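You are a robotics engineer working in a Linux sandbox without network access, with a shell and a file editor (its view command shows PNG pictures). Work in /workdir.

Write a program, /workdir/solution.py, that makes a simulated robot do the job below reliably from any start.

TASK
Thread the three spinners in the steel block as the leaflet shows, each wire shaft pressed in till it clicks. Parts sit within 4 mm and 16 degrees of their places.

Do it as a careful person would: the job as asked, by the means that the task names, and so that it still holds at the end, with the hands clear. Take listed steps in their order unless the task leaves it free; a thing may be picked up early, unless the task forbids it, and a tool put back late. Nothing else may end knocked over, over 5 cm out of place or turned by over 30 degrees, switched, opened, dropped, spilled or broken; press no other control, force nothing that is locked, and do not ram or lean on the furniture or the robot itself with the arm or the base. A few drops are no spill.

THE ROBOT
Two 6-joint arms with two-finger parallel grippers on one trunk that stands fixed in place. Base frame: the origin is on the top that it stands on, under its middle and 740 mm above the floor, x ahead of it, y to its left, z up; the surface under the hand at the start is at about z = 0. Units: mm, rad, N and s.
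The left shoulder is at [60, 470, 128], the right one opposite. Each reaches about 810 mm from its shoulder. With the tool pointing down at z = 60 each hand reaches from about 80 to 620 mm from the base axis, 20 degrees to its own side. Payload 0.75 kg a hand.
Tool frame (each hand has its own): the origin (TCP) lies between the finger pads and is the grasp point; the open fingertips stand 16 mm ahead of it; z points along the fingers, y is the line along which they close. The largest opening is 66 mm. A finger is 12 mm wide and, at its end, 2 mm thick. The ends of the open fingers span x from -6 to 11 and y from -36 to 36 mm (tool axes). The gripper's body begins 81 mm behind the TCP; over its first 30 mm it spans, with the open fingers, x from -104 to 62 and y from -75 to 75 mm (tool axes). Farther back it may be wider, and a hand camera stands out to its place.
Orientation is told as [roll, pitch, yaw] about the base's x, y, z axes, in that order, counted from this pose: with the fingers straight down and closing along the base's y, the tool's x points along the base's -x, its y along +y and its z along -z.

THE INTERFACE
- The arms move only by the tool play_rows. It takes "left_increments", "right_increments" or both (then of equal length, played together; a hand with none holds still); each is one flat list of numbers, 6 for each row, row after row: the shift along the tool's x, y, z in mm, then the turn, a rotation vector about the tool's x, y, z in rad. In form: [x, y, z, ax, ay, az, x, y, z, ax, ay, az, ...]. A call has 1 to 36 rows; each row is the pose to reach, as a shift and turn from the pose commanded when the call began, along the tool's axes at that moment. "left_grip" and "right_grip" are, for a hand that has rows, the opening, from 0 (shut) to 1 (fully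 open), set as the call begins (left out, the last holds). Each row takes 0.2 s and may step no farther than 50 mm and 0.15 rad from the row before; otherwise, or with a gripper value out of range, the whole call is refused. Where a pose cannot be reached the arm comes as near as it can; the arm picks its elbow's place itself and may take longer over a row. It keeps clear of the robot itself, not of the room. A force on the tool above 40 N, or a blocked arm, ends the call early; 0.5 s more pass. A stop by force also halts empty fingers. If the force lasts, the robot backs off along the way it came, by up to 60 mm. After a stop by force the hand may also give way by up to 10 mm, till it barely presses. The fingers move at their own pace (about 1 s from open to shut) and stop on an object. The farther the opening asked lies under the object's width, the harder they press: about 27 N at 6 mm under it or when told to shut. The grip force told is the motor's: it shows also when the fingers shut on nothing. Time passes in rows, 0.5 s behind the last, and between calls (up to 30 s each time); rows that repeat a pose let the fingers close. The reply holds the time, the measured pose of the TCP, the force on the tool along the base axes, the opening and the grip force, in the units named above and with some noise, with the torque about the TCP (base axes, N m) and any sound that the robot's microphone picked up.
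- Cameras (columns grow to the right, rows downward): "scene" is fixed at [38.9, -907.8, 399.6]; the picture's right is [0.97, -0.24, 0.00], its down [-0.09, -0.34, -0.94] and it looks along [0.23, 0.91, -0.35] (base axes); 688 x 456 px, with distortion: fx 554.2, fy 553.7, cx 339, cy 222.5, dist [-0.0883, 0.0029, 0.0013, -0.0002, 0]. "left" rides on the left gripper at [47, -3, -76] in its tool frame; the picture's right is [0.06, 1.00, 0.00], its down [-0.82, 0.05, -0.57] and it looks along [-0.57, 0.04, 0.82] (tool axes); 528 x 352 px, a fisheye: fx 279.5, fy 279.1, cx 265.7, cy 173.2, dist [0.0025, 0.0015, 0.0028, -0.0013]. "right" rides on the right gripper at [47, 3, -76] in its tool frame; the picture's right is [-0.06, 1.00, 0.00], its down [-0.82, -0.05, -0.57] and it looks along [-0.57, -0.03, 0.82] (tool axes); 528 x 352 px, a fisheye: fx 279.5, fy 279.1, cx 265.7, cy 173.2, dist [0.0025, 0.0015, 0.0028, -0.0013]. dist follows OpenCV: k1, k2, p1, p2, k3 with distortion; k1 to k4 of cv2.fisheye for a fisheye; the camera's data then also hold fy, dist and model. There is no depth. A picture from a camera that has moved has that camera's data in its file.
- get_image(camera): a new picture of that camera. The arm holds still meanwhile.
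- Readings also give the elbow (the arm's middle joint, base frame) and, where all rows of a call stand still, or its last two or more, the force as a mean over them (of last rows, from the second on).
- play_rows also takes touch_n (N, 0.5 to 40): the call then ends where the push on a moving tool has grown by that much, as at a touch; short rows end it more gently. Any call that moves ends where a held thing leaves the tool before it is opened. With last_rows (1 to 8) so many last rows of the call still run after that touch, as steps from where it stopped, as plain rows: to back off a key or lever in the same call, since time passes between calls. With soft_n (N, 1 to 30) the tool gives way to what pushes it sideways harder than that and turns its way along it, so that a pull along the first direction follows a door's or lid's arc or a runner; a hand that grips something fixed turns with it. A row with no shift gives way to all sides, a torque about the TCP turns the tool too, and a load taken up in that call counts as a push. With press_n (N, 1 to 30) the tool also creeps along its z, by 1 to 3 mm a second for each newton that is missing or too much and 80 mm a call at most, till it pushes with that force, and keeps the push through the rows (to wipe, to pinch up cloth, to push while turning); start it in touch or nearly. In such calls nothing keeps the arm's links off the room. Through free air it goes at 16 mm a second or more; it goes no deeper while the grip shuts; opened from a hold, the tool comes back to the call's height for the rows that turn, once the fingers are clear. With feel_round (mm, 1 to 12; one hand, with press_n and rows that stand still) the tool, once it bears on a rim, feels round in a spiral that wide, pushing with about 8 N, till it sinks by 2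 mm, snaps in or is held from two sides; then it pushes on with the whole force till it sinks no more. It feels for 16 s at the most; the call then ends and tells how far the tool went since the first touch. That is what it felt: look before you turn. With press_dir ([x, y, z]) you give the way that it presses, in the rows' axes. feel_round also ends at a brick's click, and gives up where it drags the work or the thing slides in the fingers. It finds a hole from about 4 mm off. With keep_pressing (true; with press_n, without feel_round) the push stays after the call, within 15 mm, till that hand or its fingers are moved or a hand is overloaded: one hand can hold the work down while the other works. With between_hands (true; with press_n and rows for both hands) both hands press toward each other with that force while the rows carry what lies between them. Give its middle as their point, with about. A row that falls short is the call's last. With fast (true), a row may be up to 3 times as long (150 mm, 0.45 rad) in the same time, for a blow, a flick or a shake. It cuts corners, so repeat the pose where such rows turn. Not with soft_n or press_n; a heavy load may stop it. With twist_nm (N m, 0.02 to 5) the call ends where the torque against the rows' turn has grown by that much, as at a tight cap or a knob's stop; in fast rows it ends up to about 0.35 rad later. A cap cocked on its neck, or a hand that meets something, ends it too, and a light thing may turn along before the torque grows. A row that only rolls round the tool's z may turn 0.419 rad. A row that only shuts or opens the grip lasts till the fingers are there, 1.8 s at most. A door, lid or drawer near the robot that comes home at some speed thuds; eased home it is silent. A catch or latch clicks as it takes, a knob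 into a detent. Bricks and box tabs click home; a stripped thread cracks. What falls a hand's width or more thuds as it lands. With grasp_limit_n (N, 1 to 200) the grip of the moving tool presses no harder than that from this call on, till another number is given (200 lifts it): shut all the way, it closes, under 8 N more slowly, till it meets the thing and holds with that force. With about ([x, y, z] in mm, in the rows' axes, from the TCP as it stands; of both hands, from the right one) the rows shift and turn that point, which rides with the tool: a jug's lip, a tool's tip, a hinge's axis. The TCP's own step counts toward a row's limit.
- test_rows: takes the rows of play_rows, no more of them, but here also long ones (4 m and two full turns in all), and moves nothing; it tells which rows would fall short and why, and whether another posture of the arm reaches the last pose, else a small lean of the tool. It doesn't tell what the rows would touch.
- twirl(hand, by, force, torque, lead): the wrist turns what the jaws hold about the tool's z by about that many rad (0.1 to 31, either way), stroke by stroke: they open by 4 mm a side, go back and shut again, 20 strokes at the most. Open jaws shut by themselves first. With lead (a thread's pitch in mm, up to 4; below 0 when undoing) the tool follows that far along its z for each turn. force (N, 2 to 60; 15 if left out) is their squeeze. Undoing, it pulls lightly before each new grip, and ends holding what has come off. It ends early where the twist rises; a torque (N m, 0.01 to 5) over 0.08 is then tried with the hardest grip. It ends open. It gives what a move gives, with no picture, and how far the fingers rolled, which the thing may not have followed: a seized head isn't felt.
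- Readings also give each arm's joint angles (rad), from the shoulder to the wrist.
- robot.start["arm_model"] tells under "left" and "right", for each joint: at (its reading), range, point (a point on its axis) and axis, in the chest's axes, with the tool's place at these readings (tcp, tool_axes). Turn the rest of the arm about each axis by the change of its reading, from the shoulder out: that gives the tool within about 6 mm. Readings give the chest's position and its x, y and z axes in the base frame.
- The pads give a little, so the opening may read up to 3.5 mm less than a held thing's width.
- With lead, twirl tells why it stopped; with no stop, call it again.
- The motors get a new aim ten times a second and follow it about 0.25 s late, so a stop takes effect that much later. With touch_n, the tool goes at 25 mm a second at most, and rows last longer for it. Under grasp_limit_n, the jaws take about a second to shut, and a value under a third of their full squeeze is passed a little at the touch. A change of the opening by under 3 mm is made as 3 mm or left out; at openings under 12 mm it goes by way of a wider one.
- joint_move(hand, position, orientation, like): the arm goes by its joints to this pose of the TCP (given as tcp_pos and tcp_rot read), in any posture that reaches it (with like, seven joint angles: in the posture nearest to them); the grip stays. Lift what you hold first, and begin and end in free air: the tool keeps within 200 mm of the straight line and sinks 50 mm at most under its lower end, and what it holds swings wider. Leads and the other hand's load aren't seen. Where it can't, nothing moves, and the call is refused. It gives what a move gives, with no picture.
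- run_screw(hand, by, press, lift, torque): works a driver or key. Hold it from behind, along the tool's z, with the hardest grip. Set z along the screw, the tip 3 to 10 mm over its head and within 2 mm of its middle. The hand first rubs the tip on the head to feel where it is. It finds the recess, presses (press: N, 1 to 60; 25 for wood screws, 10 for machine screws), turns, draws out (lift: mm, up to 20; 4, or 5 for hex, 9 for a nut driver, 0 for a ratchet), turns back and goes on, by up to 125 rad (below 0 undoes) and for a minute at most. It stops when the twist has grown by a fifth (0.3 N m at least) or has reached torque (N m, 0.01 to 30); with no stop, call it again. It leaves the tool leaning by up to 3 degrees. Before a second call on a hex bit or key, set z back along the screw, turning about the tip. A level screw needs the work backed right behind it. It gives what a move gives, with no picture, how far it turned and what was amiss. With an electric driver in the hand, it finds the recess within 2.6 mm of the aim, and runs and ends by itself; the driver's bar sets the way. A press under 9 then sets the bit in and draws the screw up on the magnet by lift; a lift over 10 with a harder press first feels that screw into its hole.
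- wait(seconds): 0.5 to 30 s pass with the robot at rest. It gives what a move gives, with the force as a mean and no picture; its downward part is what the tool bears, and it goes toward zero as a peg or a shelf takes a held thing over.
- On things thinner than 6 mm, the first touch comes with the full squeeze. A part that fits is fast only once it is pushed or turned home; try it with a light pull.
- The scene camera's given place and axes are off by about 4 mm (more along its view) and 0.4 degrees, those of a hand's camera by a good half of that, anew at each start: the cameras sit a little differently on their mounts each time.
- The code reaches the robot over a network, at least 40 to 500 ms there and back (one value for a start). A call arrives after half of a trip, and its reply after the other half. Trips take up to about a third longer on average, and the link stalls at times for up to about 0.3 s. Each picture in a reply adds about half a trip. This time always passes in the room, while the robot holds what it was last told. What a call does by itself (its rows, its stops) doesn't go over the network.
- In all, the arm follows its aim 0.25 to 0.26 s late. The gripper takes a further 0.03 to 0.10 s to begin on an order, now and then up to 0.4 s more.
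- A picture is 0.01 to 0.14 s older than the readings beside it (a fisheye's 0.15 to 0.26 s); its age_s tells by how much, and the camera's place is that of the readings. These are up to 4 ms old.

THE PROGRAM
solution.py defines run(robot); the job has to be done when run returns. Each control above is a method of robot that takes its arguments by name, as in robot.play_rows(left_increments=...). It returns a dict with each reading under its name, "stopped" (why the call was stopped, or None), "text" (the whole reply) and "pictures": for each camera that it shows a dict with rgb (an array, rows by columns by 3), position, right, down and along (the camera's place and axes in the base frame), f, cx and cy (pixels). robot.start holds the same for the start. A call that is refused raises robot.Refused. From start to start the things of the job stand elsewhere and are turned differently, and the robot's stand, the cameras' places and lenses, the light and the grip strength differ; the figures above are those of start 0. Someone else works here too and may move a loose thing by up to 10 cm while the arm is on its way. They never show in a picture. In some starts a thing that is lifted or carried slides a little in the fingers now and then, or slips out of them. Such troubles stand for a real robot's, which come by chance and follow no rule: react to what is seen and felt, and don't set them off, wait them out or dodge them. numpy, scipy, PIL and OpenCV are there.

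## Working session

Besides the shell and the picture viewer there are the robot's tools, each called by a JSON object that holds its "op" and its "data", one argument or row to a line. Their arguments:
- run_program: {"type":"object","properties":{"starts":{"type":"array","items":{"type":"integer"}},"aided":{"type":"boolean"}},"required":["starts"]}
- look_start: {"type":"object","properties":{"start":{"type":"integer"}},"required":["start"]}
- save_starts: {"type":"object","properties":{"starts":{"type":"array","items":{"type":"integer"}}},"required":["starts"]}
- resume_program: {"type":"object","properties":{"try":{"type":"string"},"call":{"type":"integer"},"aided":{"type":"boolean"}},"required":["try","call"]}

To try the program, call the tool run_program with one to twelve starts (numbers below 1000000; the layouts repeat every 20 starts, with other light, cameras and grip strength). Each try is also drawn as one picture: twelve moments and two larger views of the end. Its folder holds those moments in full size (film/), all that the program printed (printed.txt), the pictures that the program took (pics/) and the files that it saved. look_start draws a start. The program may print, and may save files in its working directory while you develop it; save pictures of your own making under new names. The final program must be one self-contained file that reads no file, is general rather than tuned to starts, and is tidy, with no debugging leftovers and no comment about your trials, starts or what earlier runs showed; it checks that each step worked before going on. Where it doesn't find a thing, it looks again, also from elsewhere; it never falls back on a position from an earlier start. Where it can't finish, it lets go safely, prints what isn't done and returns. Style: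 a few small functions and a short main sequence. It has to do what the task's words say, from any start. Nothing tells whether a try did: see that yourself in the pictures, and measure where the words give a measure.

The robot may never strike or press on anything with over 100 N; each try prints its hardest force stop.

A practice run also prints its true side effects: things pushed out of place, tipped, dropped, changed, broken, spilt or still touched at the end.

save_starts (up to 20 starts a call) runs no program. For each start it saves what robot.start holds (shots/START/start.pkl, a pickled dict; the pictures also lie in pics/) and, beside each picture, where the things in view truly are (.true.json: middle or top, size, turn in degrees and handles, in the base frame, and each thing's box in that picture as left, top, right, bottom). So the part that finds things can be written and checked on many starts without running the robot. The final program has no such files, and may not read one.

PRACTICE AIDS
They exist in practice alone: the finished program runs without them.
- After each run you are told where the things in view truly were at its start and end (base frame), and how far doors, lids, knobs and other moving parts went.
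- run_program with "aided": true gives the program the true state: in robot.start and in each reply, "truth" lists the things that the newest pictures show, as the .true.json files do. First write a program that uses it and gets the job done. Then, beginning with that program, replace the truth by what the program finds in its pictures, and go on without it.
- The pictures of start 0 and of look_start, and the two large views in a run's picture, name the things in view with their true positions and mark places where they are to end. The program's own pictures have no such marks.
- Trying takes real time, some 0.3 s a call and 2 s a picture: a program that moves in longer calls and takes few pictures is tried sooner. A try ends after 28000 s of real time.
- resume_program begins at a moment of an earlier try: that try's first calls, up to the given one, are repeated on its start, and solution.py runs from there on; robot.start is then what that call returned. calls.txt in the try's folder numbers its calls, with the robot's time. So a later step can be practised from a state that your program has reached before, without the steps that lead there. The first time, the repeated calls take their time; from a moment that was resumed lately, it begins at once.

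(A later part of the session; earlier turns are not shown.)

```bash
cd /workdir && cat src/80_job.py dev/m9.py dev/devhook.py
```

```text
# ---------------------------------------------------------------- the job

ATTEMPTS = 5


def get_ready(bench):
    """Surveys the table, calibrates both arms on its pictures and finds the things."""
    for hand in bench.hands:
        hand.sync()
    views = survey(bench.hands)
    spots, misfit = calibrate(bench.hands, views)
    for hand in bench.hands:
        hand.grey = table_grey([view for view in views if view.hand is hand])
    bench.leaflet = find_leaflet(spots)
    bench.take_stock(views)
    bench.level()
    note('ready: misfit %.2f' % misfit, len(spots), len(bench.loose))  #D


def get_clear(bench, hand):
    """Lifts a hand from wherever it has stopped, lays down what it still holds and parks it."""
    if hand.held is None or hand.opening < 0.3 * hand.held.site.width:
        hand.held = None
        hand.grip(max(hand.opening + 4, 16), 4)
    p, R = hand.pose
    path = hand.arm.inverse(p + np.arange(0, max(SURVEY_HEIGHT - p[2], 1), 10)[:, None] * UP, R)
    path = path[hand.arm.allows(path, -0.02).cumprod() > 0]
    if len(path) > 1:
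        hand.follow(path, learn=False)
    hand.sync()
    if hand.held:
        lay_down(bench, hand)
    park(bench, hand)


def start_afresh(bench):
    """Frees both hands and finds everything anew."""
    for hand in sorted(bench.hands, key=lambda h: h.pose[0][2]):
        get_clear(bench, hand)
    bench.take_stock(survey(bench.hands))


def with_retries(bench, action):
    """Does an action; after a mishap the table is surveyed again and the action is told so."""
    for attempt in range(ATTEMPTS):
        try:
            if attempt:
                start_afresh(bench)
            return action(attempt > 0)
        except Stopped as why:
            print('Trouble:', why)
            note('!!!!!', why, [f.name for f in traceback.extract_tb(why.__traceback__)[1:]])  #D
    raise Stopped(f'given up after {ATTEMPTS} attempts')


def nearer_hand(bench, colour):
    return min(bench.hands, key=lambda hand: np.linalg.norm(bench.hole(colour) - hand.arm.shoulder))


def is_seated(bench, hand, colour, shape):
    """Looks whether a thing has come to its seat and books it there; one that is short of it counts as loose."""
    seat = seat_of(bench, colour, shape)
    seen = on_station(bench, hand, colour, shape, seat)
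    seated = seen and seen.p[2] < seat[2] + 3.5 and (shape is not WIRE or any(h.clicked for h in bench.hands))
    if seen:
        (bench.stacks[colour] if seated else bench.loose).append(upright(seen, seen.p[2]) if shape is WIRE else seen)
    park(bench, hand)
    return seated


def add_part(bench, colour, shape):
    """Threads one thing, or presses one wire in."""
    def attempt(again):
        if len(bench.stacks[colour]) > count:
            return
        if again and is_seated(bench, nearer_hand(bench, colour), colour, shape):
            return bench.take_stock(bench.views)
        hand = fetch(bench, colour, shape)
        put_on(bench, hand, colour)
        if not is_seated(bench, hand, colour, shape):
            raise Stopped(f'the {shape} has not come to its seat')

    count = len(bench.stacks[colour])
    for hand in bench.hands:
        hand.clicked = False
    with_retries(bench, attempt)


def align_blades(bench, colour, look_first=False):
    """Turns the blade on this wire, if there is one, till it points as the leaflet shows."""
    def attempt(again):
        if again or look_first:
            sight_blade(bench, nearer_hand(bench, colour), colour, thing)
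        for _ in range(6):
            if abs(heading_error(bench, thing.heading)) < HEADING_TOLERANCE * (2 if look_first else 1):
                return
            turn_blade(bench, colour, thing)
        raise Stopped(f'the {thing.shape} does not turn')

    for thing in bench.stacks[colour]:
        if thing.shape.kind == 'blade':
            with_retries(bench, attempt)


def thread_spinners(bench):
    for step in STEPS:
        for colour in sorted(step, key=lambda c: -np.linalg.norm(bench.hole(c) - bench.hands[0].arm.shoulder)):
            add_part(bench, colour, step[colour])
            if step[colour].kind == 'blade':
                align_blades(bench, colour)
    for colour in STATIONS:
        align_blades(bench, colour, look_first=True)


def give_up(bench, why):
    """Tells what is missing and gets the hands empty and out of the way."""
    print(f'Not finished: {why}.')
    for colour in STATIONS:
        print(f'Missing at the {colour} label:', ', '.join(map(str, bench.missing(colour))) or 'no part')
    for hand in bench.hands:
        try:
            if bench.block:
                get_clear(bench, hand)
        except Stopped as trouble:
            print(f'The {hand.name} hand stays where it is: {trouble}.')


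def run(robot):
    bench = Bench((Hand(robot, 'left'), Hand(robot, 'right')))
    try:
        get_ready(bench)
        thread_spinners(bench)
        print('The three spinners are threaded.')
    except Stopped as why:
        give_up(bench, why)

_get_ready, _add_part, _align, _run, BENCH, TURNS = get_ready, add_part, align_blades, run, [], {}
def get_ready(bench):
    BENCH.append(bench)
    if not resumed(bench.hands[0].robot, bench): _get_ready(bench)
def add_part(bench, colour, shape):
    TURNS[colour] = TURNS.get(colour, 0) + 1
    if len(bench.stacks[colour]) < TURNS[colour]:
        checkpoint(bench); note('=====', colour, shape, 'cpu %.0f calls %d' % (time.process_time(), NOW[1])); _add_part(bench, colour, shape)
def align_blades(bench, colour, **k):
    checkpoint(bench); note('===== align', colour, k); _align(bench, colour, **k)
def run(robot):
    try: _run(robot)
    except Exception: note(traceback.format_exc()); print(traceback.format_exc()[-600:])
    finally: dump(BENCH[0])
import pickle, time, traceback, os
np.set_printoptions(precision=1, suppress=True, linewidth=250, floatmode='fixed')
SHOTS, LOG, FITS, POINTS, NOW = [], [], [], [], [0.0, 0]
LOGFILE = open('log.txt', 'w')
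def note(*words, fits=()):
    print('%5.0f' % NOW[0], *words, *['#%d' % (len(FITS) + k) for k in range(len(fits))], file=LOGFILE, flush=True)
    for seen, views in fits:
        FITS.append(dict(shape=seen.shape.kind + ' ' + seen.shape.colour, points=seen.shape.points, p=seen.p.copy(), R=seen.R.copy(), score=seen.score, views=[(v.number, v.p.copy(), v.R.copy(), v.tool_p.copy(), v.tool_R.copy()) for v in views], word=str(words[0])))
def grasp_text(g):
    held = g.thing.in_frame(g.p, g.R)
    return '%s %s at %s tilt %.0f cost %.1f w%.0f op%.0f lean %.0f slant %.0f pad %s' % (g.hand.name, g.thing.shape, g.thing.p, np.degrees(np.arccos(min(g.thing.axis[2], 1))), g.cost, g.site.width, g.opening, np.degrees(np.arctan2(-held.axis[0], -held.axis[2])), np.degrees(np.arccos(-g.R[2, 2])), held.at(g.site.touch.mean(0))[::2])
Grasp.__str__ = grasp_text
_look = Hand.look
def _look2(self):
    v = _look(self); v.number = len(SHOTS); NOW[1] += 1
    SHOTS.append(dict(side=self.side, read=v.read, opening=v.opening, t=NOW[0]))
    return v
Hand.look = _look2
_read = Hand.read
def _logged(self, reply):
    _read(self, reply)
    if reply['t'] != NOW[0]: NOW[:] = reply['t'], NOW[1] + 1
    for line in reply.get('text', '').splitlines():
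        if line.startswith(('heard', 'stopped')): note('   >>', line)
    LOG.append(dict(side=self.side, t=reply['t'], q=self.q.copy(), aim=getattr(self, 'going', self.q).copy(), F=np.r_[reply[self.name + '_force'], reply[self.name + '_moment']], lag=self.lag.copy(), op=self.opening, gf=reply[self.name + '_gripper_force']))
Hand.read = _logged
_init = Hand.__init__
def _init2(self, robot, name):
    robot.start.setdefault('pictures', {})
    if name not in robot.start['pictures']: robot.start['pictures'][name] = dict(f=279.5, fy=279.1, cx=265.7, cy=173.2, dist=[0.0025, 0.0015, 0.0028, -0.0013])
    _init(self, robot, name)
Hand.__init__ = _init2
SHAPES = {str(x): x for st in STEPS for x in st.values()}
SHAPES.update({str(BOARD): BOARD, str(BLOCK): BLOCK})
def state_of(b):
    f = lambda x: (str(x.shape), x.p.copy(), x.R.copy())
    return dict(t=NOW[0], hands={h.side: dict(errors=h.errors, mounts=list(h.mounts), grey=h.grey, lag=h.lag.copy(), aim=h.aim.copy(), lens=h.lens.__dict__, arm=dict(h.arm.__dict__)) for h in b.hands},
                stacks={c: [f(x) for x in s] for c, s in b.stacks.items()}, loose=[f(x) for x in b.loose], boards={s: f(x) for s, x in b.boards.items()}, block=b.block and f(b.block), leaflet=b.leaflet and b.leaflet.__dict__)
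def checkpoint(b): POINTS.append(state_of(b))
def dump(b): pickle.dump(dict(shots=SHOTS, log=LOG, fits=FITS, points=POINTS, last=state_of(b)), open('D.pkl', 'wb'))
def restore(b, S):
    g = lambda x: Sighting(SHAPES.get(x[0], BLOCK), x[1], x[2])
    for h in b.hands:
        d = dict(S['hands'][h.side]); h.lens.__dict__.update(d.pop('lens')); h.arm.__dict__.update(d.pop('arm')); h.__dict__.update(d); h.going = h.aim
    b.stacks = {c: [g(x) for x in s] for c, s in S['stacks'].items()}; b.loose = [g(x) for x in S['loose']]; b.boards = {s: g(x) for s, x in S['boards'].items()}; b.block = g(S['block'])
    b.leaflet = Slab(S['leaflet']['middle'], S['leaflet']['axes'], S['leaflet']['half'])
def resumed(robot, b):
    if robot.start['t'] < 5: return False
    S = min(pickle.load(open('/workdir/runs/%s/D.pkl' % open('/workdir/dev/resume.txt').read().strip(), 'rb'))['points'], key=lambda S: abs(S['t'] - robot.start['t']))
    note('resumed', S['t'], robot.start['t']); restore(b, S); return True
```

```bash
cd /workdir && cat src/50_room.py src/60_survey.py src/62_finding.py src/40_calib.py
```

```text
# ---------------------------------------------------------------- clearance of gripper and arm

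def highest(normals, offsets, points):
    """How far each point lies outside the farthest of some planes."""
    heights = normals.astype(points.dtype) @ points.reshape(-1, 3).T
    heights += offsets.astype(points.dtype)[:, None]
    return heights.max(0).reshape(points.shape[:-1])


class Solid:
    """A convex piece of the gripper in the tool's frame; jaw tells which way it travels on opening."""

    def __init__(self, corners, jaw=0):
        hull = ConvexHull(corners)
        self.faces, self.jaw = np.unique(hull.equations.round(6), axis=0), jaw
        self.outline = np.unique(np.linspace(corners[:, None], corners[None], 5).reshape(-1, 3), axis=0)
        self.outline = self.outline[(abs(self.outline @ self.faces[:, :3].T + self.faces[:, 3]) < 0.01).sum(1) >= 2]

    def gap(self, points, opening):
        offset = self.faces[:, 3] - self.faces[:, 1] * self.jaw * opening / 2
        return highest(self.faces[:, :3], offset, points)

    def hit(self, origin, rays, opening, margin):
        """How far along each ray this piece begins, grown by the margin; infinity where the ray misses."""
        height = self.faces[:, :3] @ (origin - [0, self.jaw * opening / 2, 0]) + self.faces[:, 3] - margin
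        slope = rays @ self.faces[:, :3].T
        at = -height / np.where(slope == 0, 1e-9, slope)
        enter, leave = np.where(slope < 0, at, 0).max(-1), np.where(slope >= 0, at, np.inf).min(-1)
        return np.where(enter < leave, enter, np.inf)

    def edges(self, opening):
        return self.outline + [0, self.jaw * opening / 2, 0]


FINGERS = [Solid(corners * [1, jaw, 1], jaw) for corners in (
    np.vstack([grid((-5, 9.5), (0, 3), 16), grid((-30, 30), (0, 40), -73)]),
    grid((-30, 30), (14, 42), (-42, -73))) for jaw in (1, -1)]
GRIPPER = FINGERS + [Solid(grid((-25, 25), (-79, 79), (-103, -72))), Solid(grid((20, 64), (-12, 12), (-96, -71))),
                     Solid(grid((-121, -35), (-25, 25), (-143, -95))), Solid(grid((-42, 40), (-40, 40), (-235, -100)))]
FOREARM_RADIUS, LOAD_RADIUS = 47.0, 3.0
# About how far the gripper moves for one rad of each joint.
LEVER = np.array([500.0, 500, 400, 200, 220, 130])


def rod(a, b, radius, spacing=5.0):
    """Balls (x, y, z, radius) along a line."""
    a, b = np.asarray(a, float), np.asarray(b, float)
    points = np.linspace(a, b, int(np.linalg.norm(b - a) / spacing) + 2)
    return np.c_[points, np.broadcast_to(radius, len(points))]


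class Slab:
    """A box in the room: its middle, its axes and half its size."""

    def __init__(self, middle, axes, half):
        self.middle, self.axes, self.half = np.asarray(middle, float), axes, np.asarray(half, float)

    def gap(self, points):
        normals = np.vstack([self.axes.T, -self.axes.T])
        return highest(normals, -normals @ self.middle - np.tile(self.half, 2), points)


WALL = Slab((0, 1085, 0), np.eye(3), (2000, 500, 2000))


class Room:
    """What one hand has to keep clear of: balls (x, y, z, radius), slabs, the table and the robot."""

    def __init__(self, hand, other, balls=(), slabs=()):
        p, _, elbow, wrist = other.arm.forward(other.joints)
        robot = [rod((0, 0, 0), (-150, 0, 500), 60, 40), rod(other.arm.shoulder, elbow, 70, 50),
                 rod(elbow, wrist, 60, 50), rod(wrist, p, 110, 50), np.r_[hand.arm.shoulder - 40 * UP, 70][None]]
        self.hand, self.balls, self.slabs = hand, np.vstack(robot + list(balls)), [WALL] + list(slabs)
        self.sunk = 0.0

    def to_slabs(self, points):
        points = points + self.sunk * UP
        return np.min([points[..., 2]] + [s.gap(points) for s in self.slabs], 0)

    def to_balls(self, points, balls):
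        return (cdist(points.reshape(-1, 3), balls[:, :3]) - balls[:, 3]).min(1, initial=99).reshape(points.shape[:-1])

    def gaps(self, q, opening, load=None):
        """For each posture: the least gap of the fingers with their load (points in the tool's frame), and of the rest."""
        p, R, elbow, wrist = self.hand.arm.forward(q)
        near = self.balls[cdist((p + wrist) / 2, self.balls[:, :3]).min(0) < 220 + self.balls[:, 3]]
        local, radii = ((near[:, :3] - p[:, None]) @ R).astype(np.float32), near[:, 3].astype(np.float32)
        gaps = [np.minimum((solid.gap(local, opening) - radii).min(1, initial=99),
                           self.to_slabs(p[:, None] + solid.edges(opening) @ flip(R)).min(1)) for solid in GRIPPER]
        forearm = np.linspace(elbow, wrist, 9, axis=1)
        gaps.append(np.minimum(self.to_balls(forearm, self.balls[self.balls[:, 2] + self.balls[:, 3] > 60]),
                               self.to_slabs(forearm)).min(1) - FOREARM_RADIUS)
        front = np.minimum(gaps[0], gaps[1])
        if load is not None:
            points = p[:, None] + load @ flip(R)
            front = np.minimum(front, np.minimum(self.to_balls(points, near), self.to_slabs(points)).min(1) - LOAD_RADIUS)
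        return front, np.min(gaps[2:], 0)

    def room_at(self, q, opening, load=None):
        """The least gap of anything on the arm; far below zero outside the arm's limits."""
        fine, gap = self.hand.arm.allows(q, 0.02), np.full(len(q), -99.0)
        if fine.any():
            front, rest = self.gaps(q[fine], opening, load)
            gap[fine] = np.minimum(front, rest - 4)
        return gap

    def route(self, goal, wanted):
        """Postures to pass on the way to a goal, with more room the farther they are from both ends; or None."""
        ends, opening, load = np.array([self.hand.joints, goal]), self.hand.opening, self.hand.held and self.hand.held.load()
        at_ends = self.room_at(ends, opening, load)
        p, R = self.hand.arm.forward(ends)[:2]

        def free(q):
            away = cdist(q * LEVER, ends * LEVER)
            least = np.minimum(wanted, (at_ends - 1 + 0.08 * away).min(1))
            return self.room_at(q, opening, load) > np.where(away.min(1) < 150, least, np.maximum(least, 0))

        raised = [np.r_[waist, 0.0, 1.35, end[3:]] for waist in (*ends[:, 0], 0.8) for end in ends]
        above = np.vstack(raised + [self.hand.arm.inverse(p + rise * UP - back * R[..., 2], R)
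                                    for rise in (0, 25, 60, 120, 200) for back in (0, 40) if rise or back])
        way = shortest_way(np.vstack([ends, above[free(above)]]), free)
        return grown_way(ends, free) if way is None else way

    def travel(self, goal):
        for wanted, step in ((22.0, 36.0), (12.0, 24.0), (6.0, 14.0), (2.5, 8.0)):
            way = self.route(goal, wanted)
            if way is not None:
                note('  narrow way', wanted) if wanted < 20 else 0  #D
                return self.hand.swing(way, step)
        note('  no way', self.hand.joints * 57.3, goal * 57.3, self.gaps(np.array([self.hand.joints, goal]), self.hand.opening, self.hand.held and self.hand.held.load()), self.hand.pose[0], self.hand.arm.forward(goal)[0])  #D
        raise Stopped('no free way')

    def pictures_from(self, postures):
        views = []
        for q in postures:
            self.travel(q)
            views.append(self.hand.look())
        return views


def passable(a, b, free):
    return free(np.linspace(a, b, int(np.linalg.norm((b - a) * LEVER) / 12) + 3)[1:-1]).all()


def shortest_way(nodes, free, known=()):
    """The nodes after the first on the shortest free way to the second; links are checked only as they come up."""
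    length, checked = cdist(nodes * LEVER, nodes * LEVER) + 30, set(known)
    while True:
        before = sparse.csgraph.dijkstra(length, indices=1, return_predecessors=True)[1]
        if before[0] < 0:
            return None
        way = [0]
        while way[-1] != 1:
            way.append(before[way[-1]])
        for a, b in zip(way, way[1:]):
            if (a, b) not in checked and not passable(nodes[a], nodes[b], free):
                length[a, b] = length[b, a] = 0
                break
            checked.add((a, b))
        else:
            return nodes[way[1:]]


def grown_way(ends, free, rounds=120):
    """A way between two postures, found by growing a tree of free steps from each till they meet; or None."""
    rng, trees = np.random.default_rng(0), [[[end]] for end in ends]
    for k in range(rounds):
        tips = [np.array([branch[-1] for branch in tree]) for tree in trees]
        own, other = tips[k % 2], tips[1 - k % 2]
        aims = rng.choice(np.vstack(tips), 10) + rng.normal(size=(10, 6)) * rng.uniform(40, 300) / LEVER
        nearest = cdist(aims * LEVER, own * LEVER).argmin(1)
        steps = own[nearest] + unit((aims - own[nearest]) * LEVER) / LEVER * np.arange(12, 121, 12)[:, None, None]
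        counts = free(steps.reshape(-1, 6)).reshape(-1, 10).cumprod(0).sum(0)
        grown = [trees[k % 2][nearest[j]] + [steps[counts[j] - 1, j]] for j in np.flatnonzero(counts)]
        trees[k % 2] += grown
        for branch in grown[:3]:
            met = trees[1 - k % 2][np.linalg.norm((other - branch[-1]) * LEVER, axis=1).argmin()]
            if passable(branch[-1], met[-1], free):
                inner = (branch + met[::-1])[::-1 if k % 2 else 1][1:-1]
                order = [0, *range(2, len(inner) + 2), 1]
                return shortest_way(np.vstack([ends, inner]), free, zip(order, order[1:]))
    return None


# ---------------------------------------------------------------- the survey of the table

SURVEY_HEIGHT = 240.0
# x, y, heading and lean (degrees) of the right hand; the left hand's poses are their mirror images.
SURVEY_POSES = [(300, -60, 60, 15), (170, -10, 10, 5), (200, -70, -30, 35), (320, -40, -90, -15), (430, -70, -70, -20),
                (430, -150, -100, 5), (430, -250, -70, -30), (330, -280, 0, 0), (440, -170, 20, 60), (180, -160, 20, 15),
                (290, -430, 60, 25), (420, -330, 140, 15), (440, -380, 100, -15), (220, -410, 10, -5)]


def parked(hand):
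    return hand.arm.inverse(np.array([260.0, -400.0 * hand.side, 280.0]), tool_axes(0.0))


def survey(hands):
    """Pictures of the whole table from well above the tallest things."""
    views, slabs = [], [Slab((300, 0, 0), np.eye(3), (300, 600, 180))]
    for hand, other in (hands, hands[::-1]):
        Room(hand, other, slabs=slabs).travel(parked(hand))
    for hand, other in (hands, hands[::-1]):
        room, (x, y, heading, lean) = Room(hand, other, slabs=slabs), np.array(SURVEY_POSES).T
        places = np.c_[x, y * hand.side, np.full(len(x), SURVEY_HEIGHT)]
        views += room.pictures_from(hand.arm.inverse(places, tool_axes(np.radians(heading * hand.side), np.radians(lean))))
        room.travel(parked(hand))
    return views


# ---------------------------------------------------------------- finding things in the survey's pictures

CELL = 3.0
GROUND = np.mgrid[60:570:CELL, -560:580:CELL].transpose(1, 2, 0)


def from_above(views, height, materials):
    """For each material, a map of how much the pictures agree that it is there at this height."""
    points = np.dstack([GROUND, np.full(GROUND.shape[:2], height)])
    sums, total = np.zeros((len(materials),) + GROUND.shape[:2]), 0.3
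    for view in views:
        where = view.pixels(points).astype(np.float32)
        colours = cv2.remap(view.balanced(), where[..., 0], where[..., 1], cv2.INTER_LINEAR)
        weight = cv2.remap(view.uncovered(), where[..., 0], where[..., 1], cv2.INTER_NEAREST) * np.minimum(
            (view.p[2] - height) / np.linalg.norm(points - view.p, axis=-1) + 0.1, 1) ** 4
        sums += [weight * belief(colours, m) for m in materials]
        total = total + weight
    return dict(zip(materials, sums / total))


def pattern_pose(maps, pattern, headings):
    """Where a pattern of patches (material, x range, y range, weight) fits the maps best: position and axes."""
    grid, best = np.mgrid[-168:169:CELL, -168:169:CELL].transpose(1, 2, 0), []
    for R in about(2, np.radians(headings)):
        x, y = np.moveaxis(grid @ R[:2, :2], -1, 0)
        kernels = {material: 0 for material, *_ in pattern}
        for material, xs, ys, weight in pattern:
            patch = (x > xs[0]) & (x < xs[1]) & (y > ys[0]) & (y < ys[1])
            kernels[material] += patch * weight / patch.sum()
        score = sum(cv2.filter2D(maps[m], -1, k, borderType=cv2.BORDER_CONSTANT) for m, k in kernels.items())
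        best.append((score.max(), np.r_[GROUND.reshape(-1, 2)[score.argmax()], 0], R))
    return max(best, key=lambda b: b[0])[1:]


def marks(colour, x):
    """The hole and the coloured label of one station of the block."""
    return [Piece(lathe((4.8, BLOCK_TOP)) + [x, 0, 0], 'hole', 24, faces=UP),
            Piece(grid((x - 25, x + 25), (-27, -19), BLOCK_TOP + 0.4), colour, 40, faces=UP)]


STATIONS = {'purple': -95.0, 'green': 0.0, 'orange': 95.0}
BLOCK_TOP, BOARD_TOP, RACK_TOP = 22.0, 12.0, 30.0
BLOCK = Shape('block', 'steel', [Piece(grid((-130, 130), (-30, 30), (0, BLOCK_TOP)), 'steel', 60, 0.15)]
              + [piece for station in STATIONS.items() for piece in marks(*station)])
BOARD = Shape('board', 'wooden', [Piece(grid((-110, 110), (-100, 100), (0, BOARD_TOP)), 'wood', 120, 0.3),
                                  Piece(grid((-107, -95), (-45, 45), BOARD_TOP), 'white', 60, faces=UP)])
# x, y and top of the pegs on the left and on the right board, and the places in the rack.
PEGS = {-1: [(x, y, top) for x, top in ((5, 70), (-70, 32)) for y in (-62, 0, 62)],
        1: [(55, y, 78) for y in (-62, 0, 62)] + [(-18, y, 30) for y in (-46, 0, 46)] + [(-70, y, 30) for y in (-69, -23, 23, 69)]}
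RACK = [(85.0, y, RACK_TOP + 3) for y in (-62, 0, 62)]


def find_board(views, wood, side):
    own = {'wood': wood * (GROUND[..., 1] * side < 0)}
    pattern = [('wood', (-110, 110), (-100, 100), 2.4), ('wood', (-122, 122), (-112, 112), -2.0)]
    guess = Sighting(BOARD, *pattern_pose(own, pattern, np.arange(-44, 45, 4)))
    return fit(guess, best_views(views, guess.middle, 12), swivel=(1e-3, 1e-3, 0.05))


def find_block(views, before=None):
    pattern = [(colour, (x - 25 - rim, x + 25 + rim), (-27 - rim, -19 + rim), weight)
               for colour, x in STATIONS.items() for rim, weight in ((0, 1.0), (9, -1.0))]
    guess = Sighting(BLOCK, *pattern_pose(from_above(views, BLOCK_TOP, list(STATIONS)), pattern, np.arange(0, 360, 4)))
    fits = [fit(g, best_views(views, g.middle, 12), swivel=(1e-3, 1e-3, 0.05)) for g in (guess, before) if g]
    return max(fits, key=lambda s: s.match)


def find_leaflet(spots):
    """The slab that the leaflet on its stand fills, from the spots of the calibration that lie on it."""
    spots = spots[(spots[:, 0] > 400) & (spots[:, 2] > 20) & (abs(spots[:, 1]) < 400)]
    rows = np.c_[spots[:, 1:], np.ones(len(spots))]
    plane = least_squares(lambda c: rows @ c - spots[:, 0], [0, 0.57, 480], loss='cauchy').x
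    back = unit([1, -plane[0], -plane[1]])
    along = unit(np.cross(UP, back))
    on_it = spots[abs(rows @ plane - spots[:, 0]) < 3]
    y = np.percentile(on_it[:, 1], [0.5, 99.5]).mean()
    return Slab(np.array([plane[0] * y + plane[2], y, 0]) + 100 * back, np.c_[back, along, np.cross(back, along)], (102, 215, 330))


def blobs(maps, radius, count):
    """The middles of the strongest round patches of this radius, in maps of one material at several heights."""
    strength = np.array([cv2.GaussianBlur(m, (0, 0), radius / CELL / 1.6) - cv2.GaussianBlur(m, (0, 0), radius / CELL * 1.3)
                         for m in maps.values()])
    best, height = strength.max(0), np.array(list(maps))[strength.argmax(0)]
    peaks = (best == ndimage.maximum_filter(best, int(radius / CELL) * 2 + 1)) & (best > 0.02)
    return np.c_[GROUND[peaks], height[peaks]][np.argsort(-best[peaks])][:count]


def find_parts(views, shapes, likely, known):
    """The best sightings of these shapes (one for each entry), off the known things. likely rates a shape at a point."""
    materials = sorted({shape.pieces[0].material for shape in shapes})
    maps, found = {h: from_above(views, h, materials) for h in (8.0, 19.0, 28.0, 40.0)}, []

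    def vacant(points):
        return all(thing.depth_of(np.atleast_2d(points)).max() < -1.5 for thing in known + found)

    for shape in sorted(set(shapes), key=lambda s: (s.kind == 'bead', s is SILVER, s is WEIGHT, str(s))):
        main = shape.pieces[0]
        points = blobs({h: m[main.material] for h, m in maps.items()}, np.ptp(main.points[:, 1]) / 2, 60)
        points = [p for p in points if likely(shape, p) and vacant(p) and len(best_views(views, p)) > 1]
        tried = [identify(shape, p, best_views(views, p)) for p in points[:shapes.count(shape) + 3]]
        for seen in sorted(tried, key=lambda s: -s.score * likely(shape, s.middle + 3 * UP)):
            cores = seen.at([piece.points.mean(0) for piece in shape.pieces if piece.hull])
            if seen.score > 0.05 and vacant(cores) and sum(f.shape is shape for f in found) < shapes.count(shape):
                found.append(seen)
    return found
# ---------------------------------------------------------------- self-calibration

ERROR_SPREAD = np.r_[np.radians([3.0] * 6), [3.0] * 3, np.radians([0.25] * 3)]


def features(view):
    grey = cv2.cvtColor(view.rgb, cv2.COLOR_RGB2GRAY)
    grey = np.clip(grey * (190.0 / np.percentile(grey, 97)), 0, 255).astype(np.uint8)
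    free = cv2.erode(view.uncovered(), np.ones((15, 15), np.uint8))
    points, marks = cv2.SIFT_create(900, contrastThreshold=0.02, enable_precise_upscale=True).detectAndCompute(
        grey, free)
    if marks is None:
        return np.zeros((0, 2)), np.zeros((0, 128), np.float32)
    return np.array([k.pt for k in points]), np.sqrt(marks / marks.sum(1, keepdims=True))


def matches(view_a, found_a, view_b, found_b):
    """Indices of features that look alike and agree with one motion of the camera."""
    (pixels_a, marks_a), (pixels_b, marks_b) = found_a, found_b
    if min(len(marks_a), len(marks_b)) < 15:
        return np.zeros((2, 0), int)
    gap = np.sqrt(np.maximum(2 - 2 * marks_a @ marks_b.T, 0))
    best, second = np.partition(gap, 1, axis=1)[:, :2].T
    a, b = np.arange(len(gap)), gap.argmin(1)
    rays_a, rays_b = view_a.lens.rays(pixels_a), view_b.lens.rays(pixels_b[b])
    good = (gap.argmin(0)[b] == a) & (best < 0.72 * second) & (best < 0.4) & (rays_a[:, 2] > 0.3) & (rays_b[:, 2] > 0.3)
    if good.sum() < 12:
        return np.zeros((2, 0), int)
    flat_a, flat_b = (r[good, :2] / r[good, 2:] for r in (rays_a, rays_b))
    agree = cv2.findEssentialMat(flat_a, flat_b, np.eye(3), cv2.RANSAC, 0.999, 0.004)[1]
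    if agree is None or agree.sum() < 12:
        return np.zeros((2, 0), int)
    return np.array([a[good], b[good]])[:, agree[:, 0] > 0]


def tracks(views):
    """Spots seen in three views or more: (view, spot) and pixel of each sighting, and the spots' rough places."""
    found = [features(v) for v in views]
    first = np.cumsum([0] + [len(f[0]) for f in found])
    links = np.hstack([matches(views[i], found[i], views[j], found[j]) + first[[i, j], None]
                       for i in range(len(views)) for j in range(i)])
    graph = sparse.coo_matrix((np.ones(links.shape[1]), tuple(links)), (first[-1], first[-1]))
    group = sparse.csgraph.connected_components(graph, directed=False)[1]
    seen_in = np.repeat(np.arange(len(views)), np.diff(first))
    pixels = np.vstack([f[0] for f in found])
    rays = np.vstack([v.rays(f[0]) for v, f in zip(views, found)])
    origins = np.array([v.p for v in views])[seen_in]
    sightings, spots = [], []
    for g in np.flatnonzero(np.bincount(group) >= 3):
        members = np.flatnonzero(group == g)
        members = members[np.bincount(seen_in[members])[seen_in[members]] == 1]
        if len(members) < 3 or np.ptp(origins[members], axis=0).max() < 40:
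            continue
        spot = crossing(origins[members], rays[members])
        if np.median((unit(spot - origins[members]) * rays[members]).sum(1)) > 0.99 and abs(spot[2] - 100) < 300:
            sightings += [(seen_in[m], len(spots), m) for m in members]
            spots.append(spot)
    view, spot, member = np.array(sightings, int).reshape(-1, 3).T
    return view, spot, pixels[member], np.array(spots)


def camera_poses(views, hands, errors):
    poses = [true_camera(v.hand, *v.read, errors[hands.index(v.hand)]) for v in views]
    return np.array([p for p, _ in poses]), np.array([R for _, R in poses])


def calibrate(hands, views):
    """Bundle adjustment of both arms' joint offsets and camera mounts. Gives the spots and the misfit in pixels."""
    view, spot, pixels, spots = tracks(views)
    errors, spread = np.array([h.errors for h in hands]), np.tile(ERROR_SPREAD, len(hands))
    lens = views[0].lens
    for step in range(16):
        p, R = camera_poses(views, hands, errors)
        moved = [camera_poses(views, hands, errors + 1e-5 * d.reshape(errors.shape)) for d in np.eye(errors.size)]
        by_error = np.stack([np.hstack([p1 - p, rotvec(R1 @ flip(R))]) / 1e-5 for p1, R1 in moved], -1)
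        arm = spots[spot] - p[view]
        local = apply(flip(R[view]), arm)
        misfit = pixels - lens.pixels(local)
        by_spot = np.stack([(lens.pixels(local + 1e-3 * d) - pixels + misfit) / 1e-3 for d in np.eye(3)], -1) @ flip(R[view])
        size = np.linalg.norm(misfit, axis=1)
        weight = (1 / 0.3 / np.sqrt(1 + (size / max(0.4, 20 * 0.6 ** step)) ** 2))[:, None, None]
        A = np.concatenate([-by_spot, np.cross(by_spot, arm[:, None])], -1) @ by_error[view] * weight
        B, r = by_spot * weight, misfit[..., None] * weight
        sums = sparse.csr_matrix((np.ones(len(spot)), (spot, np.arange(len(spot)))))
        BB, BA, Br = ((sums @ (flip(B) @ M).reshape(len(spot), -1)).reshape(len(spots), 3, -1) for M in (B, A, r))
        BB = np.linalg.inv(BB + 1e-4 * np.eye(3))
        normal = (flip(A) @ A).sum(0) - (flip(BA) @ BB @ BA).sum(0) + np.diag(spread ** -2)
        pull = (flip(A) @ r).sum(0) - (flip(BA) @ BB @ Br).sum(0) - (errors.ravel() / spread ** 2)[:, None]
        change = np.linalg.solve(normal, pull)
        spots += (BB @ (Br - BA @ change))[..., 0]
        errors += change.reshape(errors.shape)
    for hand, e in zip(hands, errors):
        hand.errors = e
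    for v in views:
        v.locate()
    return spots[np.bincount(spot, size < 1.0) >= 3], float(np.median(size))


def table_grey(views):
    """The table's colour in these pictures."""
    pixels, found = np.mgrid[4:528:8, 4:352:8].T.reshape(-1, 2), []
    for view in views:
        x, y = view.on_level(pixels, 0.0)[:, :2].T
        found.append(view.rgb[pixels[:, 1], pixels[:, 0]][(abs(x - 280) < 180) & (abs(y) < 480) & (view.uncovered()[pixels[:, 1], pixels[:, 0]] > 0)])
    colours = np.vstack(found) + 1.0
    warmth = colours[:, 0] / colours[:, 2]
    return np.median(colours[warmth < 1.1 * np.percentile(warmth, 30)], 0)
```

View /workdir/start0/pics/000_scene.png

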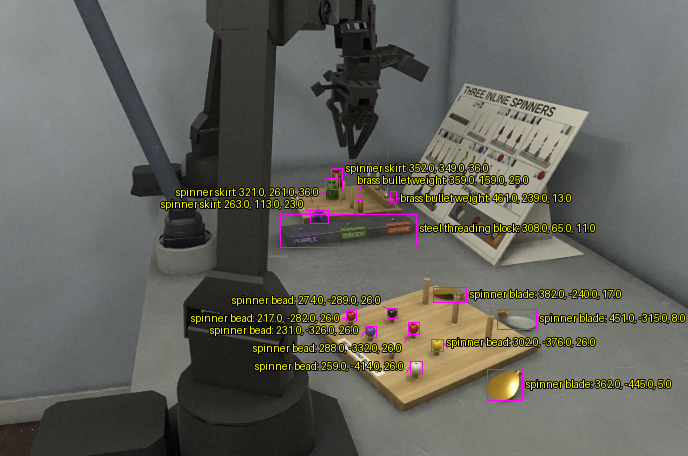

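```bash
cd /workdir && cat dev/lib.py dev/show.py dev/summ.py dev/ent.py dev/pts.py dev/dry.py; ls runs | tail -8; ls runs/031_start9; ls pics | head -50
```

```text
import sys,glob,pickle,json,time
for f in sorted(glob.glob('/workdir/src/[0-8]*.py')): exec(compile(open(f).read(),f,'exec'),globals())
np.set_printoptions(precision=2,suppress=True,linewidth=220,sign=' ')
sys.path.insert(0,'/workdir/dev')
from mont import mont
def virt(v,X,mm,px=300,up=UP,img=None):
    """virtual pinhole crop centred on X, mm wide at X"""
    d=np.linalg.norm(X-v.p); z=(X-v.p)/d; x=np.cross(z,up)
    if np.linalg.norm(x)<0.15: x=v.R[:,0]-z*(v.R[:,0]@z)
    x=unit(x); y=np.cross(z,x)
    g=(np.arange(px)-(px-1)/2)*mm/px; G=X+g[None,:,None]*x+g[:,None,None]*y
    u=v.pixels(G).astype(np.float32)
    im=cv2.remap(v.rgb if img is None else img,u[...,0],u[...,1],cv2.INTER_CUBIC)[...,::-1].copy()
    def pr(P):
        r=np.asarray(P,float)-v.p; r=r*(d/(r@z))[...,None]+v.p-X
        return np.stack([r@x,r@y],-1)*px/mm+(px-1)/2
    return im,pr
def ortho(v,centre,mm,res,z,yaw=0):
    g=(np.arange(int(mm/res))-(int(mm/res)-1)/2)*res; R=about(2,yaw)
    G=np.r_[centre[:2],z]-g[:,None,None]*R[:,0]-g[None,:,None]*R[:,1]
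    u=v.pixels(G).astype(np.float32); return cv2.remap(v.rgb,u[...,0],u[...,1],cv2.INTER_CUBIC)[...,::-1].copy()
class FakeHand:
    def __init__(s,side,pic): s.side=side; s.arm=Arm(side); s.as_read=Arm(side); s.lens=Lens(pic); s.errors=np.zeros(12); s.mounts=[]; s.name='right' if side>0 else 'left'
    def mount(s):
        m=np.mean(s.mounts,0); R=turn(m[3:]); return m[:3]+R@s.errors[6:9],R@turn(s.errors[9:])
def load_old(run,errors=None):
    P=pickle.load(open(run+'/D.pkl','rb'))[0]; H={}; V=[]
    for p in P:
        s=1 if p['side']=='right' else -1
        h=H.setdefault(s,FakeHand(s,p['pic'])); h.q=p['q0']; h.opening=p['opening']
        h.mounts.append(np.r_[p['R'].T@(p['pic']['position']-p['p']),rotvec(p['R'].T@camera_axes(p['pic']))])
        v=View(h,p['pic']); v.tag=p['tag']; v.truth=p['truth']; V.append(v)
    if errors is not None:
        H[-1].errors,H[1].errors=np.array(errors[0]),np.array(errors[1])
    for v in V: v.locate()
    return V,H
PIC0=dict(f=279.5,fy=279.1,cx=265.7,cy=173.2,dist=[0.0025,0.0015,0.0028,-0.0013])
def load(run,relocate=True):
    D=pickle.load(open(f'/workdir/runs/{run}/D.pkl','rb')); H={}; V=[]
    for s in D['errors']: H[s]=FakeHand(s,PIC0); H[s].errors=D['errors'][s]; H[s].mounts=D['mounts'][s]; H[s].arm.__dict__.update(D.get('arms',{}).get(s,{}))
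    for d in D['shots']:
        v=View.__new__(View); v.__dict__.update(d); v.hand=H[d['side']]; v.lens=v.hand.lens; v.even=v.clear=None
        if relocate: v.locate()
        V.append(v)
    for s in H:
        H[s].grey=D['grey'][s] if 'grey' in D else table_grey([v for v in V if v.hand.side==s and v.tag=='survey']) if V[0].tag=='survey' else np.array({-1:[111.,107,101],1:[122.,120,115]}[s])
    return V,H,D
def draw(v,fs,X=None,mm=80,px=260,label=None):
    if not isinstance(fs,(list,tuple)): fs=[fs]
    im,pr=virt(v,fs[0].middle if X is None else X,mm,px,img=v.balanced())
    for f in fs:
        sp,nr,w=outline(f.shape,((v.p-f.p)@f.R)[None])
        for u,ww in zip(pr(f.at(sp[0])),w[0]):
            if ww>0 and abs(u).max()<5000: cv2.circle(im,(int(u[0]*16),int(u[1]*16)),12,(255,255,0),-1,cv2.LINE_AA,4)
    if label: cv2.putText(im,label,(2,11),0,0.4,(0,255,255),1)
    return im
def seeing(V,X,n=8,margin=3):
    c=[v for v in V if np.isinf(v.to_fingers(unit(X-v.p)[None],margin))[0] and (abs(v.pixels(X)-[264,176])<[250,162]).all()]
    return sorted(c,key=lambda v:np.linalg.norm(v.p-X))[:n]
def vray(v,X,mm,px,uv,up=UP):
    X=np.asarray(X,float); d=np.linalg.norm(X-v.p); z=(X-v.p)/d; x=np.cross(z,up)
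    if np.linalg.norm(x)<0.15: x=v.R[:,0]-z*(v.R[:,0]@z)
    x=unit(x); y=np.cross(z,x); g=(np.array(uv,float)-(px-1)/2)*mm/px
    return unit(X+g[0]*x+g[1]*y-v.p)
def tri(L):
    o=np.array([v.p for v,r in L]); r=np.array([r for v,r in L]); X=crossing(o,r)
    return X,np.linalg.norm(np.cross(X-o,r),axis=1)
def offline_bench(s,redo=False):
    V,H,D=load('026_start%d'%s); hands=(H[-1],H[1]); b=Bench(hands); b.leaflet=find_leaflet(D['spots'])
    fn='/workdir/dev/bench%d.pkl'%s
    if redo or not os.path.exists(fn):
        b.take_stock(V); pickle.dump(([(x.p,x.R) for x in (b.boards[-1],b.boards[1],b.block)],[(str(x.shape),x.p,x.R) for x in b.loose]),open(fn,'wb'))
    F,L=pickle.load(open(fn,'rb')); b.views=V; b.boards={-1:Sighting(BOARD,*F[0]),1:Sighting(BOARD,*F[1])}; b.block=Sighting(BLOCK,*F[2]); b.loose=[Sighting(SHAPES[n],p,R) for n,p,R in L]
    b.level()
    for h in hands: h.joints=parked(h); h.opening=66
    return b,D
import os
SHAPES={str(x):x for st in STEPS for x in st.values()}
def load2(run):
    D=pickle.load(open(f'/workdir/runs/{run}/D.pkl','rb')); files=[f for f in sorted(glob.glob(f'/workdir/runs/{run}/pics/*.png'),key=lambda f:int(os.path.basename(f).split('_')[0])) if not os.path.basename(f).startswith('000_')]
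    files=files[len(files)-len(D['shots']):]; H={}
    for s,d in D['last']['hands'].items():
        h=H[s]=FakeHand(s,PIC0); h.errors,h.mounts,h.grey=d['errors'],d['mounts'],d['grey']; h.lens.__dict__.update(d['lens']); h.arm.__dict__.update(d['arm'])
    def view(n,pose=None):
        d=D['shots'][n]; v=View.__new__(View); v.__dict__.update(d); v.hand=H[d['side']]; v.lens=v.hand.lens; v.even=v.clear=None; v.rgb=cv2.imread(files[n])[...,::-1]; v.number=n; v.locate(); v.uncovered()
        if pose: v.p,v.R,v.tool_p,v.tool_R=pose
        return v
    def fitted(k):
        f=D['fits'][k]; kind,colour=f['shape'].split()
        shape=Shape('hole',colour,marks(colour,STATIONS[colour])) if kind=='hole' else Shape('tip',colour,[Piece(f['points'],'steel',30)]) if kind=='tip' else SHAPES[colour+' '+kind]
        s=Sighting(shape,f['p'],f['R']); s.score=f['score']; return s,[view(v[0],v[1:]) for v in f['views']]
    D['view'],D['fitted'],D['H']=view,fitted,H
    return D
def bench_of(D,S=None,t=None):
    S=S or D['last']; H=D['H']; b=Bench((H[-1],H[1])); SH=dict(SHAPES); SH.update({str(BOARD):BOARD,str(BLOCK):BLOCK}); g=lambda x:Sighting(SH.get(x[0],BLOCK),x[1],x[2])
    b.stacks={c:[g(x) for x in s] for c,s in S['stacks'].items()}; b.loose=[g(x) for x in S['loose']]; b.boards={s:g(x) for s,x in S['boards'].items()}; b.block=g(S['block']); b.leaflet=Slab(**S['leaflet'])
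    for s,h in H.items():
        l=[l for l in D['log'] if l['side']==s and l['t']<=(t or S['t'])+.01][-1]; h.joints=l['q']+h.errors[:6]; h.opening=l['op']; h.held=None; h.pose=h.arm.forward(h.joints)[:2]
    return b
def note(*a,**k): print(*a)
"""show.py run fit-numbers... -> pics/show.png"""
from lib import *
ims=[]
for a in sys.argv[1:]:
    if '_' in a: D=load2(a); continue
    s,vs=D['fitted'](int(a)); mm=max(1.5*np.ptp(s.shape.points,axis=0).max(),45); mm=min(mm,110)
    X=s.middle if s.shape is not WIRE else s.at((0,0,30))
    ims+=[draw(v,s,X,mm,250,'#%s v%d %s'%(a,v.number,s.shape.kind)) for v in vs[-4:]]
mont(ims,'/workdir/pics/show.png',min(len(ims),6),1)
"""summ.py run...: one line per part"""
import sys,re
for run in sys.argv[1:]:
    print('##',run); out=None
    for l in open(f'/workdir/runs/{run}/log.txt'):
        w=l.split(); f=re.findall(r'#(\d+)',l)
        if '=====' in l:
            if out: print(out)
            out='%5s %-22s'%(w[0],' '.join(w[2:5]).replace(' cpu',''))
        elif out is None or len(w)<2: continue
        elif w[1]=='sharpen': out+=' S%s'%w[5][1:]
        elif w[1]=='replanned': out+='(%s%s)'%(w[2][0],re.search(r'lean (\S+)',l)[1])
        elif w[1]=='shift': out+=' shift'
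        elif w[1]=='turn': out+=' turn%s'%w[-1]
        elif w[1]=='held': out+=' h%s'%w[3][1:] if not out.endswith(('x','"')) else '"'
        elif w[1]=='target': out+=' T%s'%w[3][1:]
        elif w[1]=='hover': out+=' x'
        elif w[1]=='seated': out+=' in'
        elif w[1]=='on': out+=' O%s[%s %s]'%(w[4][1:],re.search(r'off \[(.*?)\]',l)[1].split()[2],re.search(r'heading (\S+)',l)[1].split('.')[0] if 'blade' in out or 'align' in out else '')
        elif w[1]=='!!!!!': out+=' !!'+' '.join(w[2:7])+'\n      '
        elif w[1]=='>>' and 'snap' not in l: out+=' <%s>'%' '.join(w[2:8])
        if f and w[1] in('sharpen','on'): out+='#'+f[0]
    print(out)
"""ent.py run...: one line per entry attempt"""
import sys,re
for run in sys.argv[1:]:
    print('##',run); out=None; name=''; tm=''
    for l in open(f'/workdir/runs/{run}/log.txt'):
        w=l.split(); b=[' '.join(x.split()) for x in re.findall(r'\[(.*?)\]',l)]
        if len(w)<2: continue
        if '=====' in l: name=w[2][:2]+' '+w[4][:6]
        elif w[1]=='target': tm='T[%s]'%' '.join(b[0].split()[:2])
        elif w[1]=='hover': out='%4s %-9s %s h[%s]'%(w[0],name,tm,b[0]); tm=''; 
        elif w[1]=='depth': out+=' [%s]'%b[0]
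        elif w[1]=='apart': print(out,'A[%s]'%' '.join(b[0].split()[:2])); out=None
        elif w[1] in('descent',) and out: print(out,'FAIL'); out=None
"""pts.py run: checkpoints and their call numbers; also sets dev/resume.txt"""
import sys,pickle
run=sys.argv[1]; open('/workdir/dev/resume.txt','w').write(run)
calls=[(int(l.split()[0]),float(l.split()[1])) for l in open(f'/workdir/runs/{run}/calls.txt') if l[0].isdigit()]
for S in pickle.load(open(f'/workdir/runs/{run}/D.pkl','rb'))['points']:
    print('t%.0f:n%d:call%d'%(S['t'],sum(map(len,S['stacks'].values())),min(calls,key=lambda c:abs(c[1]-S['t']))[0]),end='  ')
"""kinematic dry run of the whole job on surveyed layouts: python3 dry.py 0 1 2 (log in /tmp/dry/log.txt)"""
import os; os.environ['OPENBLAS_NUM_THREADS']='1'
import sys,os,pickle,time,traceback,numpy as np
os.makedirs('/tmp/dry%s'%sys.argv[1],exist_ok=True); os.chdir('/tmp/dry%s'%sys.argv[1])
sys.path.insert(0,'/workdir/dev')
import lib, fake
S=fake.S
def ffit(g,views,*a,**k):
    s=S['Sighting'](g.shape,g.p,g.R); s.match=s.score=.5; s.spread=np.full(6,.1); return s
S['fit']=ffit; S['best_fit']=lambda gs,views,**k: ffit(gs[0],views)
S['View'].balanced=lambda s:None; S['View'].without=lambda s,h:s; S['View'].uncovered=lambda s:None
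S['Hand'].learn_lag=lambda *a:None
_c=S['close_on']
def close_on(b,g): g.hand.robot.width=g.site.width-1; return _c(b,g)
S['close_on']=close_on
def press(h): h.clicked=True
S['press_home']=press
CUR=[None]*4; _a=S['add_part']; TRUE={}
def add_part(b,c,sh): CUR[:]='%s@%s'%(sh,c),c,sh,len(b.stacks[c]); TRUE.pop(c,0) if sh.kind=='blade' else 0; _a(b,c,sh)
S['add_part']=add_part
_l=S['let_go']; LAST=[None]
def let_go(h,away): LAST[0]=h.held.from_frame(*h.pose); _l(h,away)
S['let_go']=let_go
_o=S['on_station']
def on_station(b,h,c,sh,seat):
    s=_o(b,h,c,sh,seat)
    if sh.kind=='blade' and LAST[0].shape is sh: s.R=S['about'](2,LAST[0].heading)
    LAST[0]=S['Sighting'](S['WIRE'],s.p,s.R)
    return s
S['on_station']=on_station
class R2(fake.Robot):
    def play_rows(s,**k):
        for n in s.q:
            if k.get(n+'_grip')==0: k[n+'_grip']=s.width/66
        return super().play_rows(**k)
for s in map(int,sys.argv[1:]):
    ob,D=lib.offline_bench(s); st=S['state_of']
    r=R2({h.name:lib.parked(h)-h.errors[:6] for h in ob.hands}); hands=S['Hand'](r,'left'),S['Hand'](r,'right'); b=S['Bench'](hands)
    for h,o in zip(ob.hands,hands): h.lag=np.zeros((2,6)); h.aim=o.q; h.lens=o.lens
    S['restore'](b,st(ob)); t=time.time(); S['note']('######## layout',s); out=[]
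    for h in hands: h.mounts=[np.median(h.mounts,0)]*2000
    def retries(b,action):
        try: action(False)
        except S['Stopped'] as e:
            tb=traceback.extract_tb(e.__traceback__); out.append('%s: %s %s'%(CUR[0],e,[f.name for f in tb[2:]])); S['note'](traceback.format_exc())
            colour,sh,k=CUR[1:]
            if len(b.stacks[colour])<=k:
                if not any(h.held for h in hands) and sum(x.shape is sh for x in b.loose+b.threaded())==sum(x is sh for st_ in S['STEPS'] for x in st_.values()): b.loose.remove([x for x in b.loose if x.shape is sh][0])
                b.stacks[colour].append(S['Sighting'](sh,S['seat_of'](b,colour,sh),S['about'](2,-S['heading_error'](b,0.))))
            for h in hands: h.held=None; r.q[h.name]=S['parked'](h)-h.errors[:6]
            for h in hands: h.read(r.reply()); h.aim=h.q
    S['with_retries']=retries; S['TURNS'].clear()
    S['thread_spinners'](b)
    print(s,'%.0fs calls %d pics %d t %.0f'%(time.time()-t,r.calls,r.pics,r.t),*out,sep='\n   ' if out else ' ',flush=True)
027_start9
028_start9
029_start9
030_start9
031_start0
031_start1
031_start3
031_start9
D.pkl
calls.txt
film
film.png
log.txt
pics
printed.txt
solution.py
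leaflet.png
m.png
m1.png
m2.png
m3.png
n.png
s0.png
s1.png
show.png
t32.png
```

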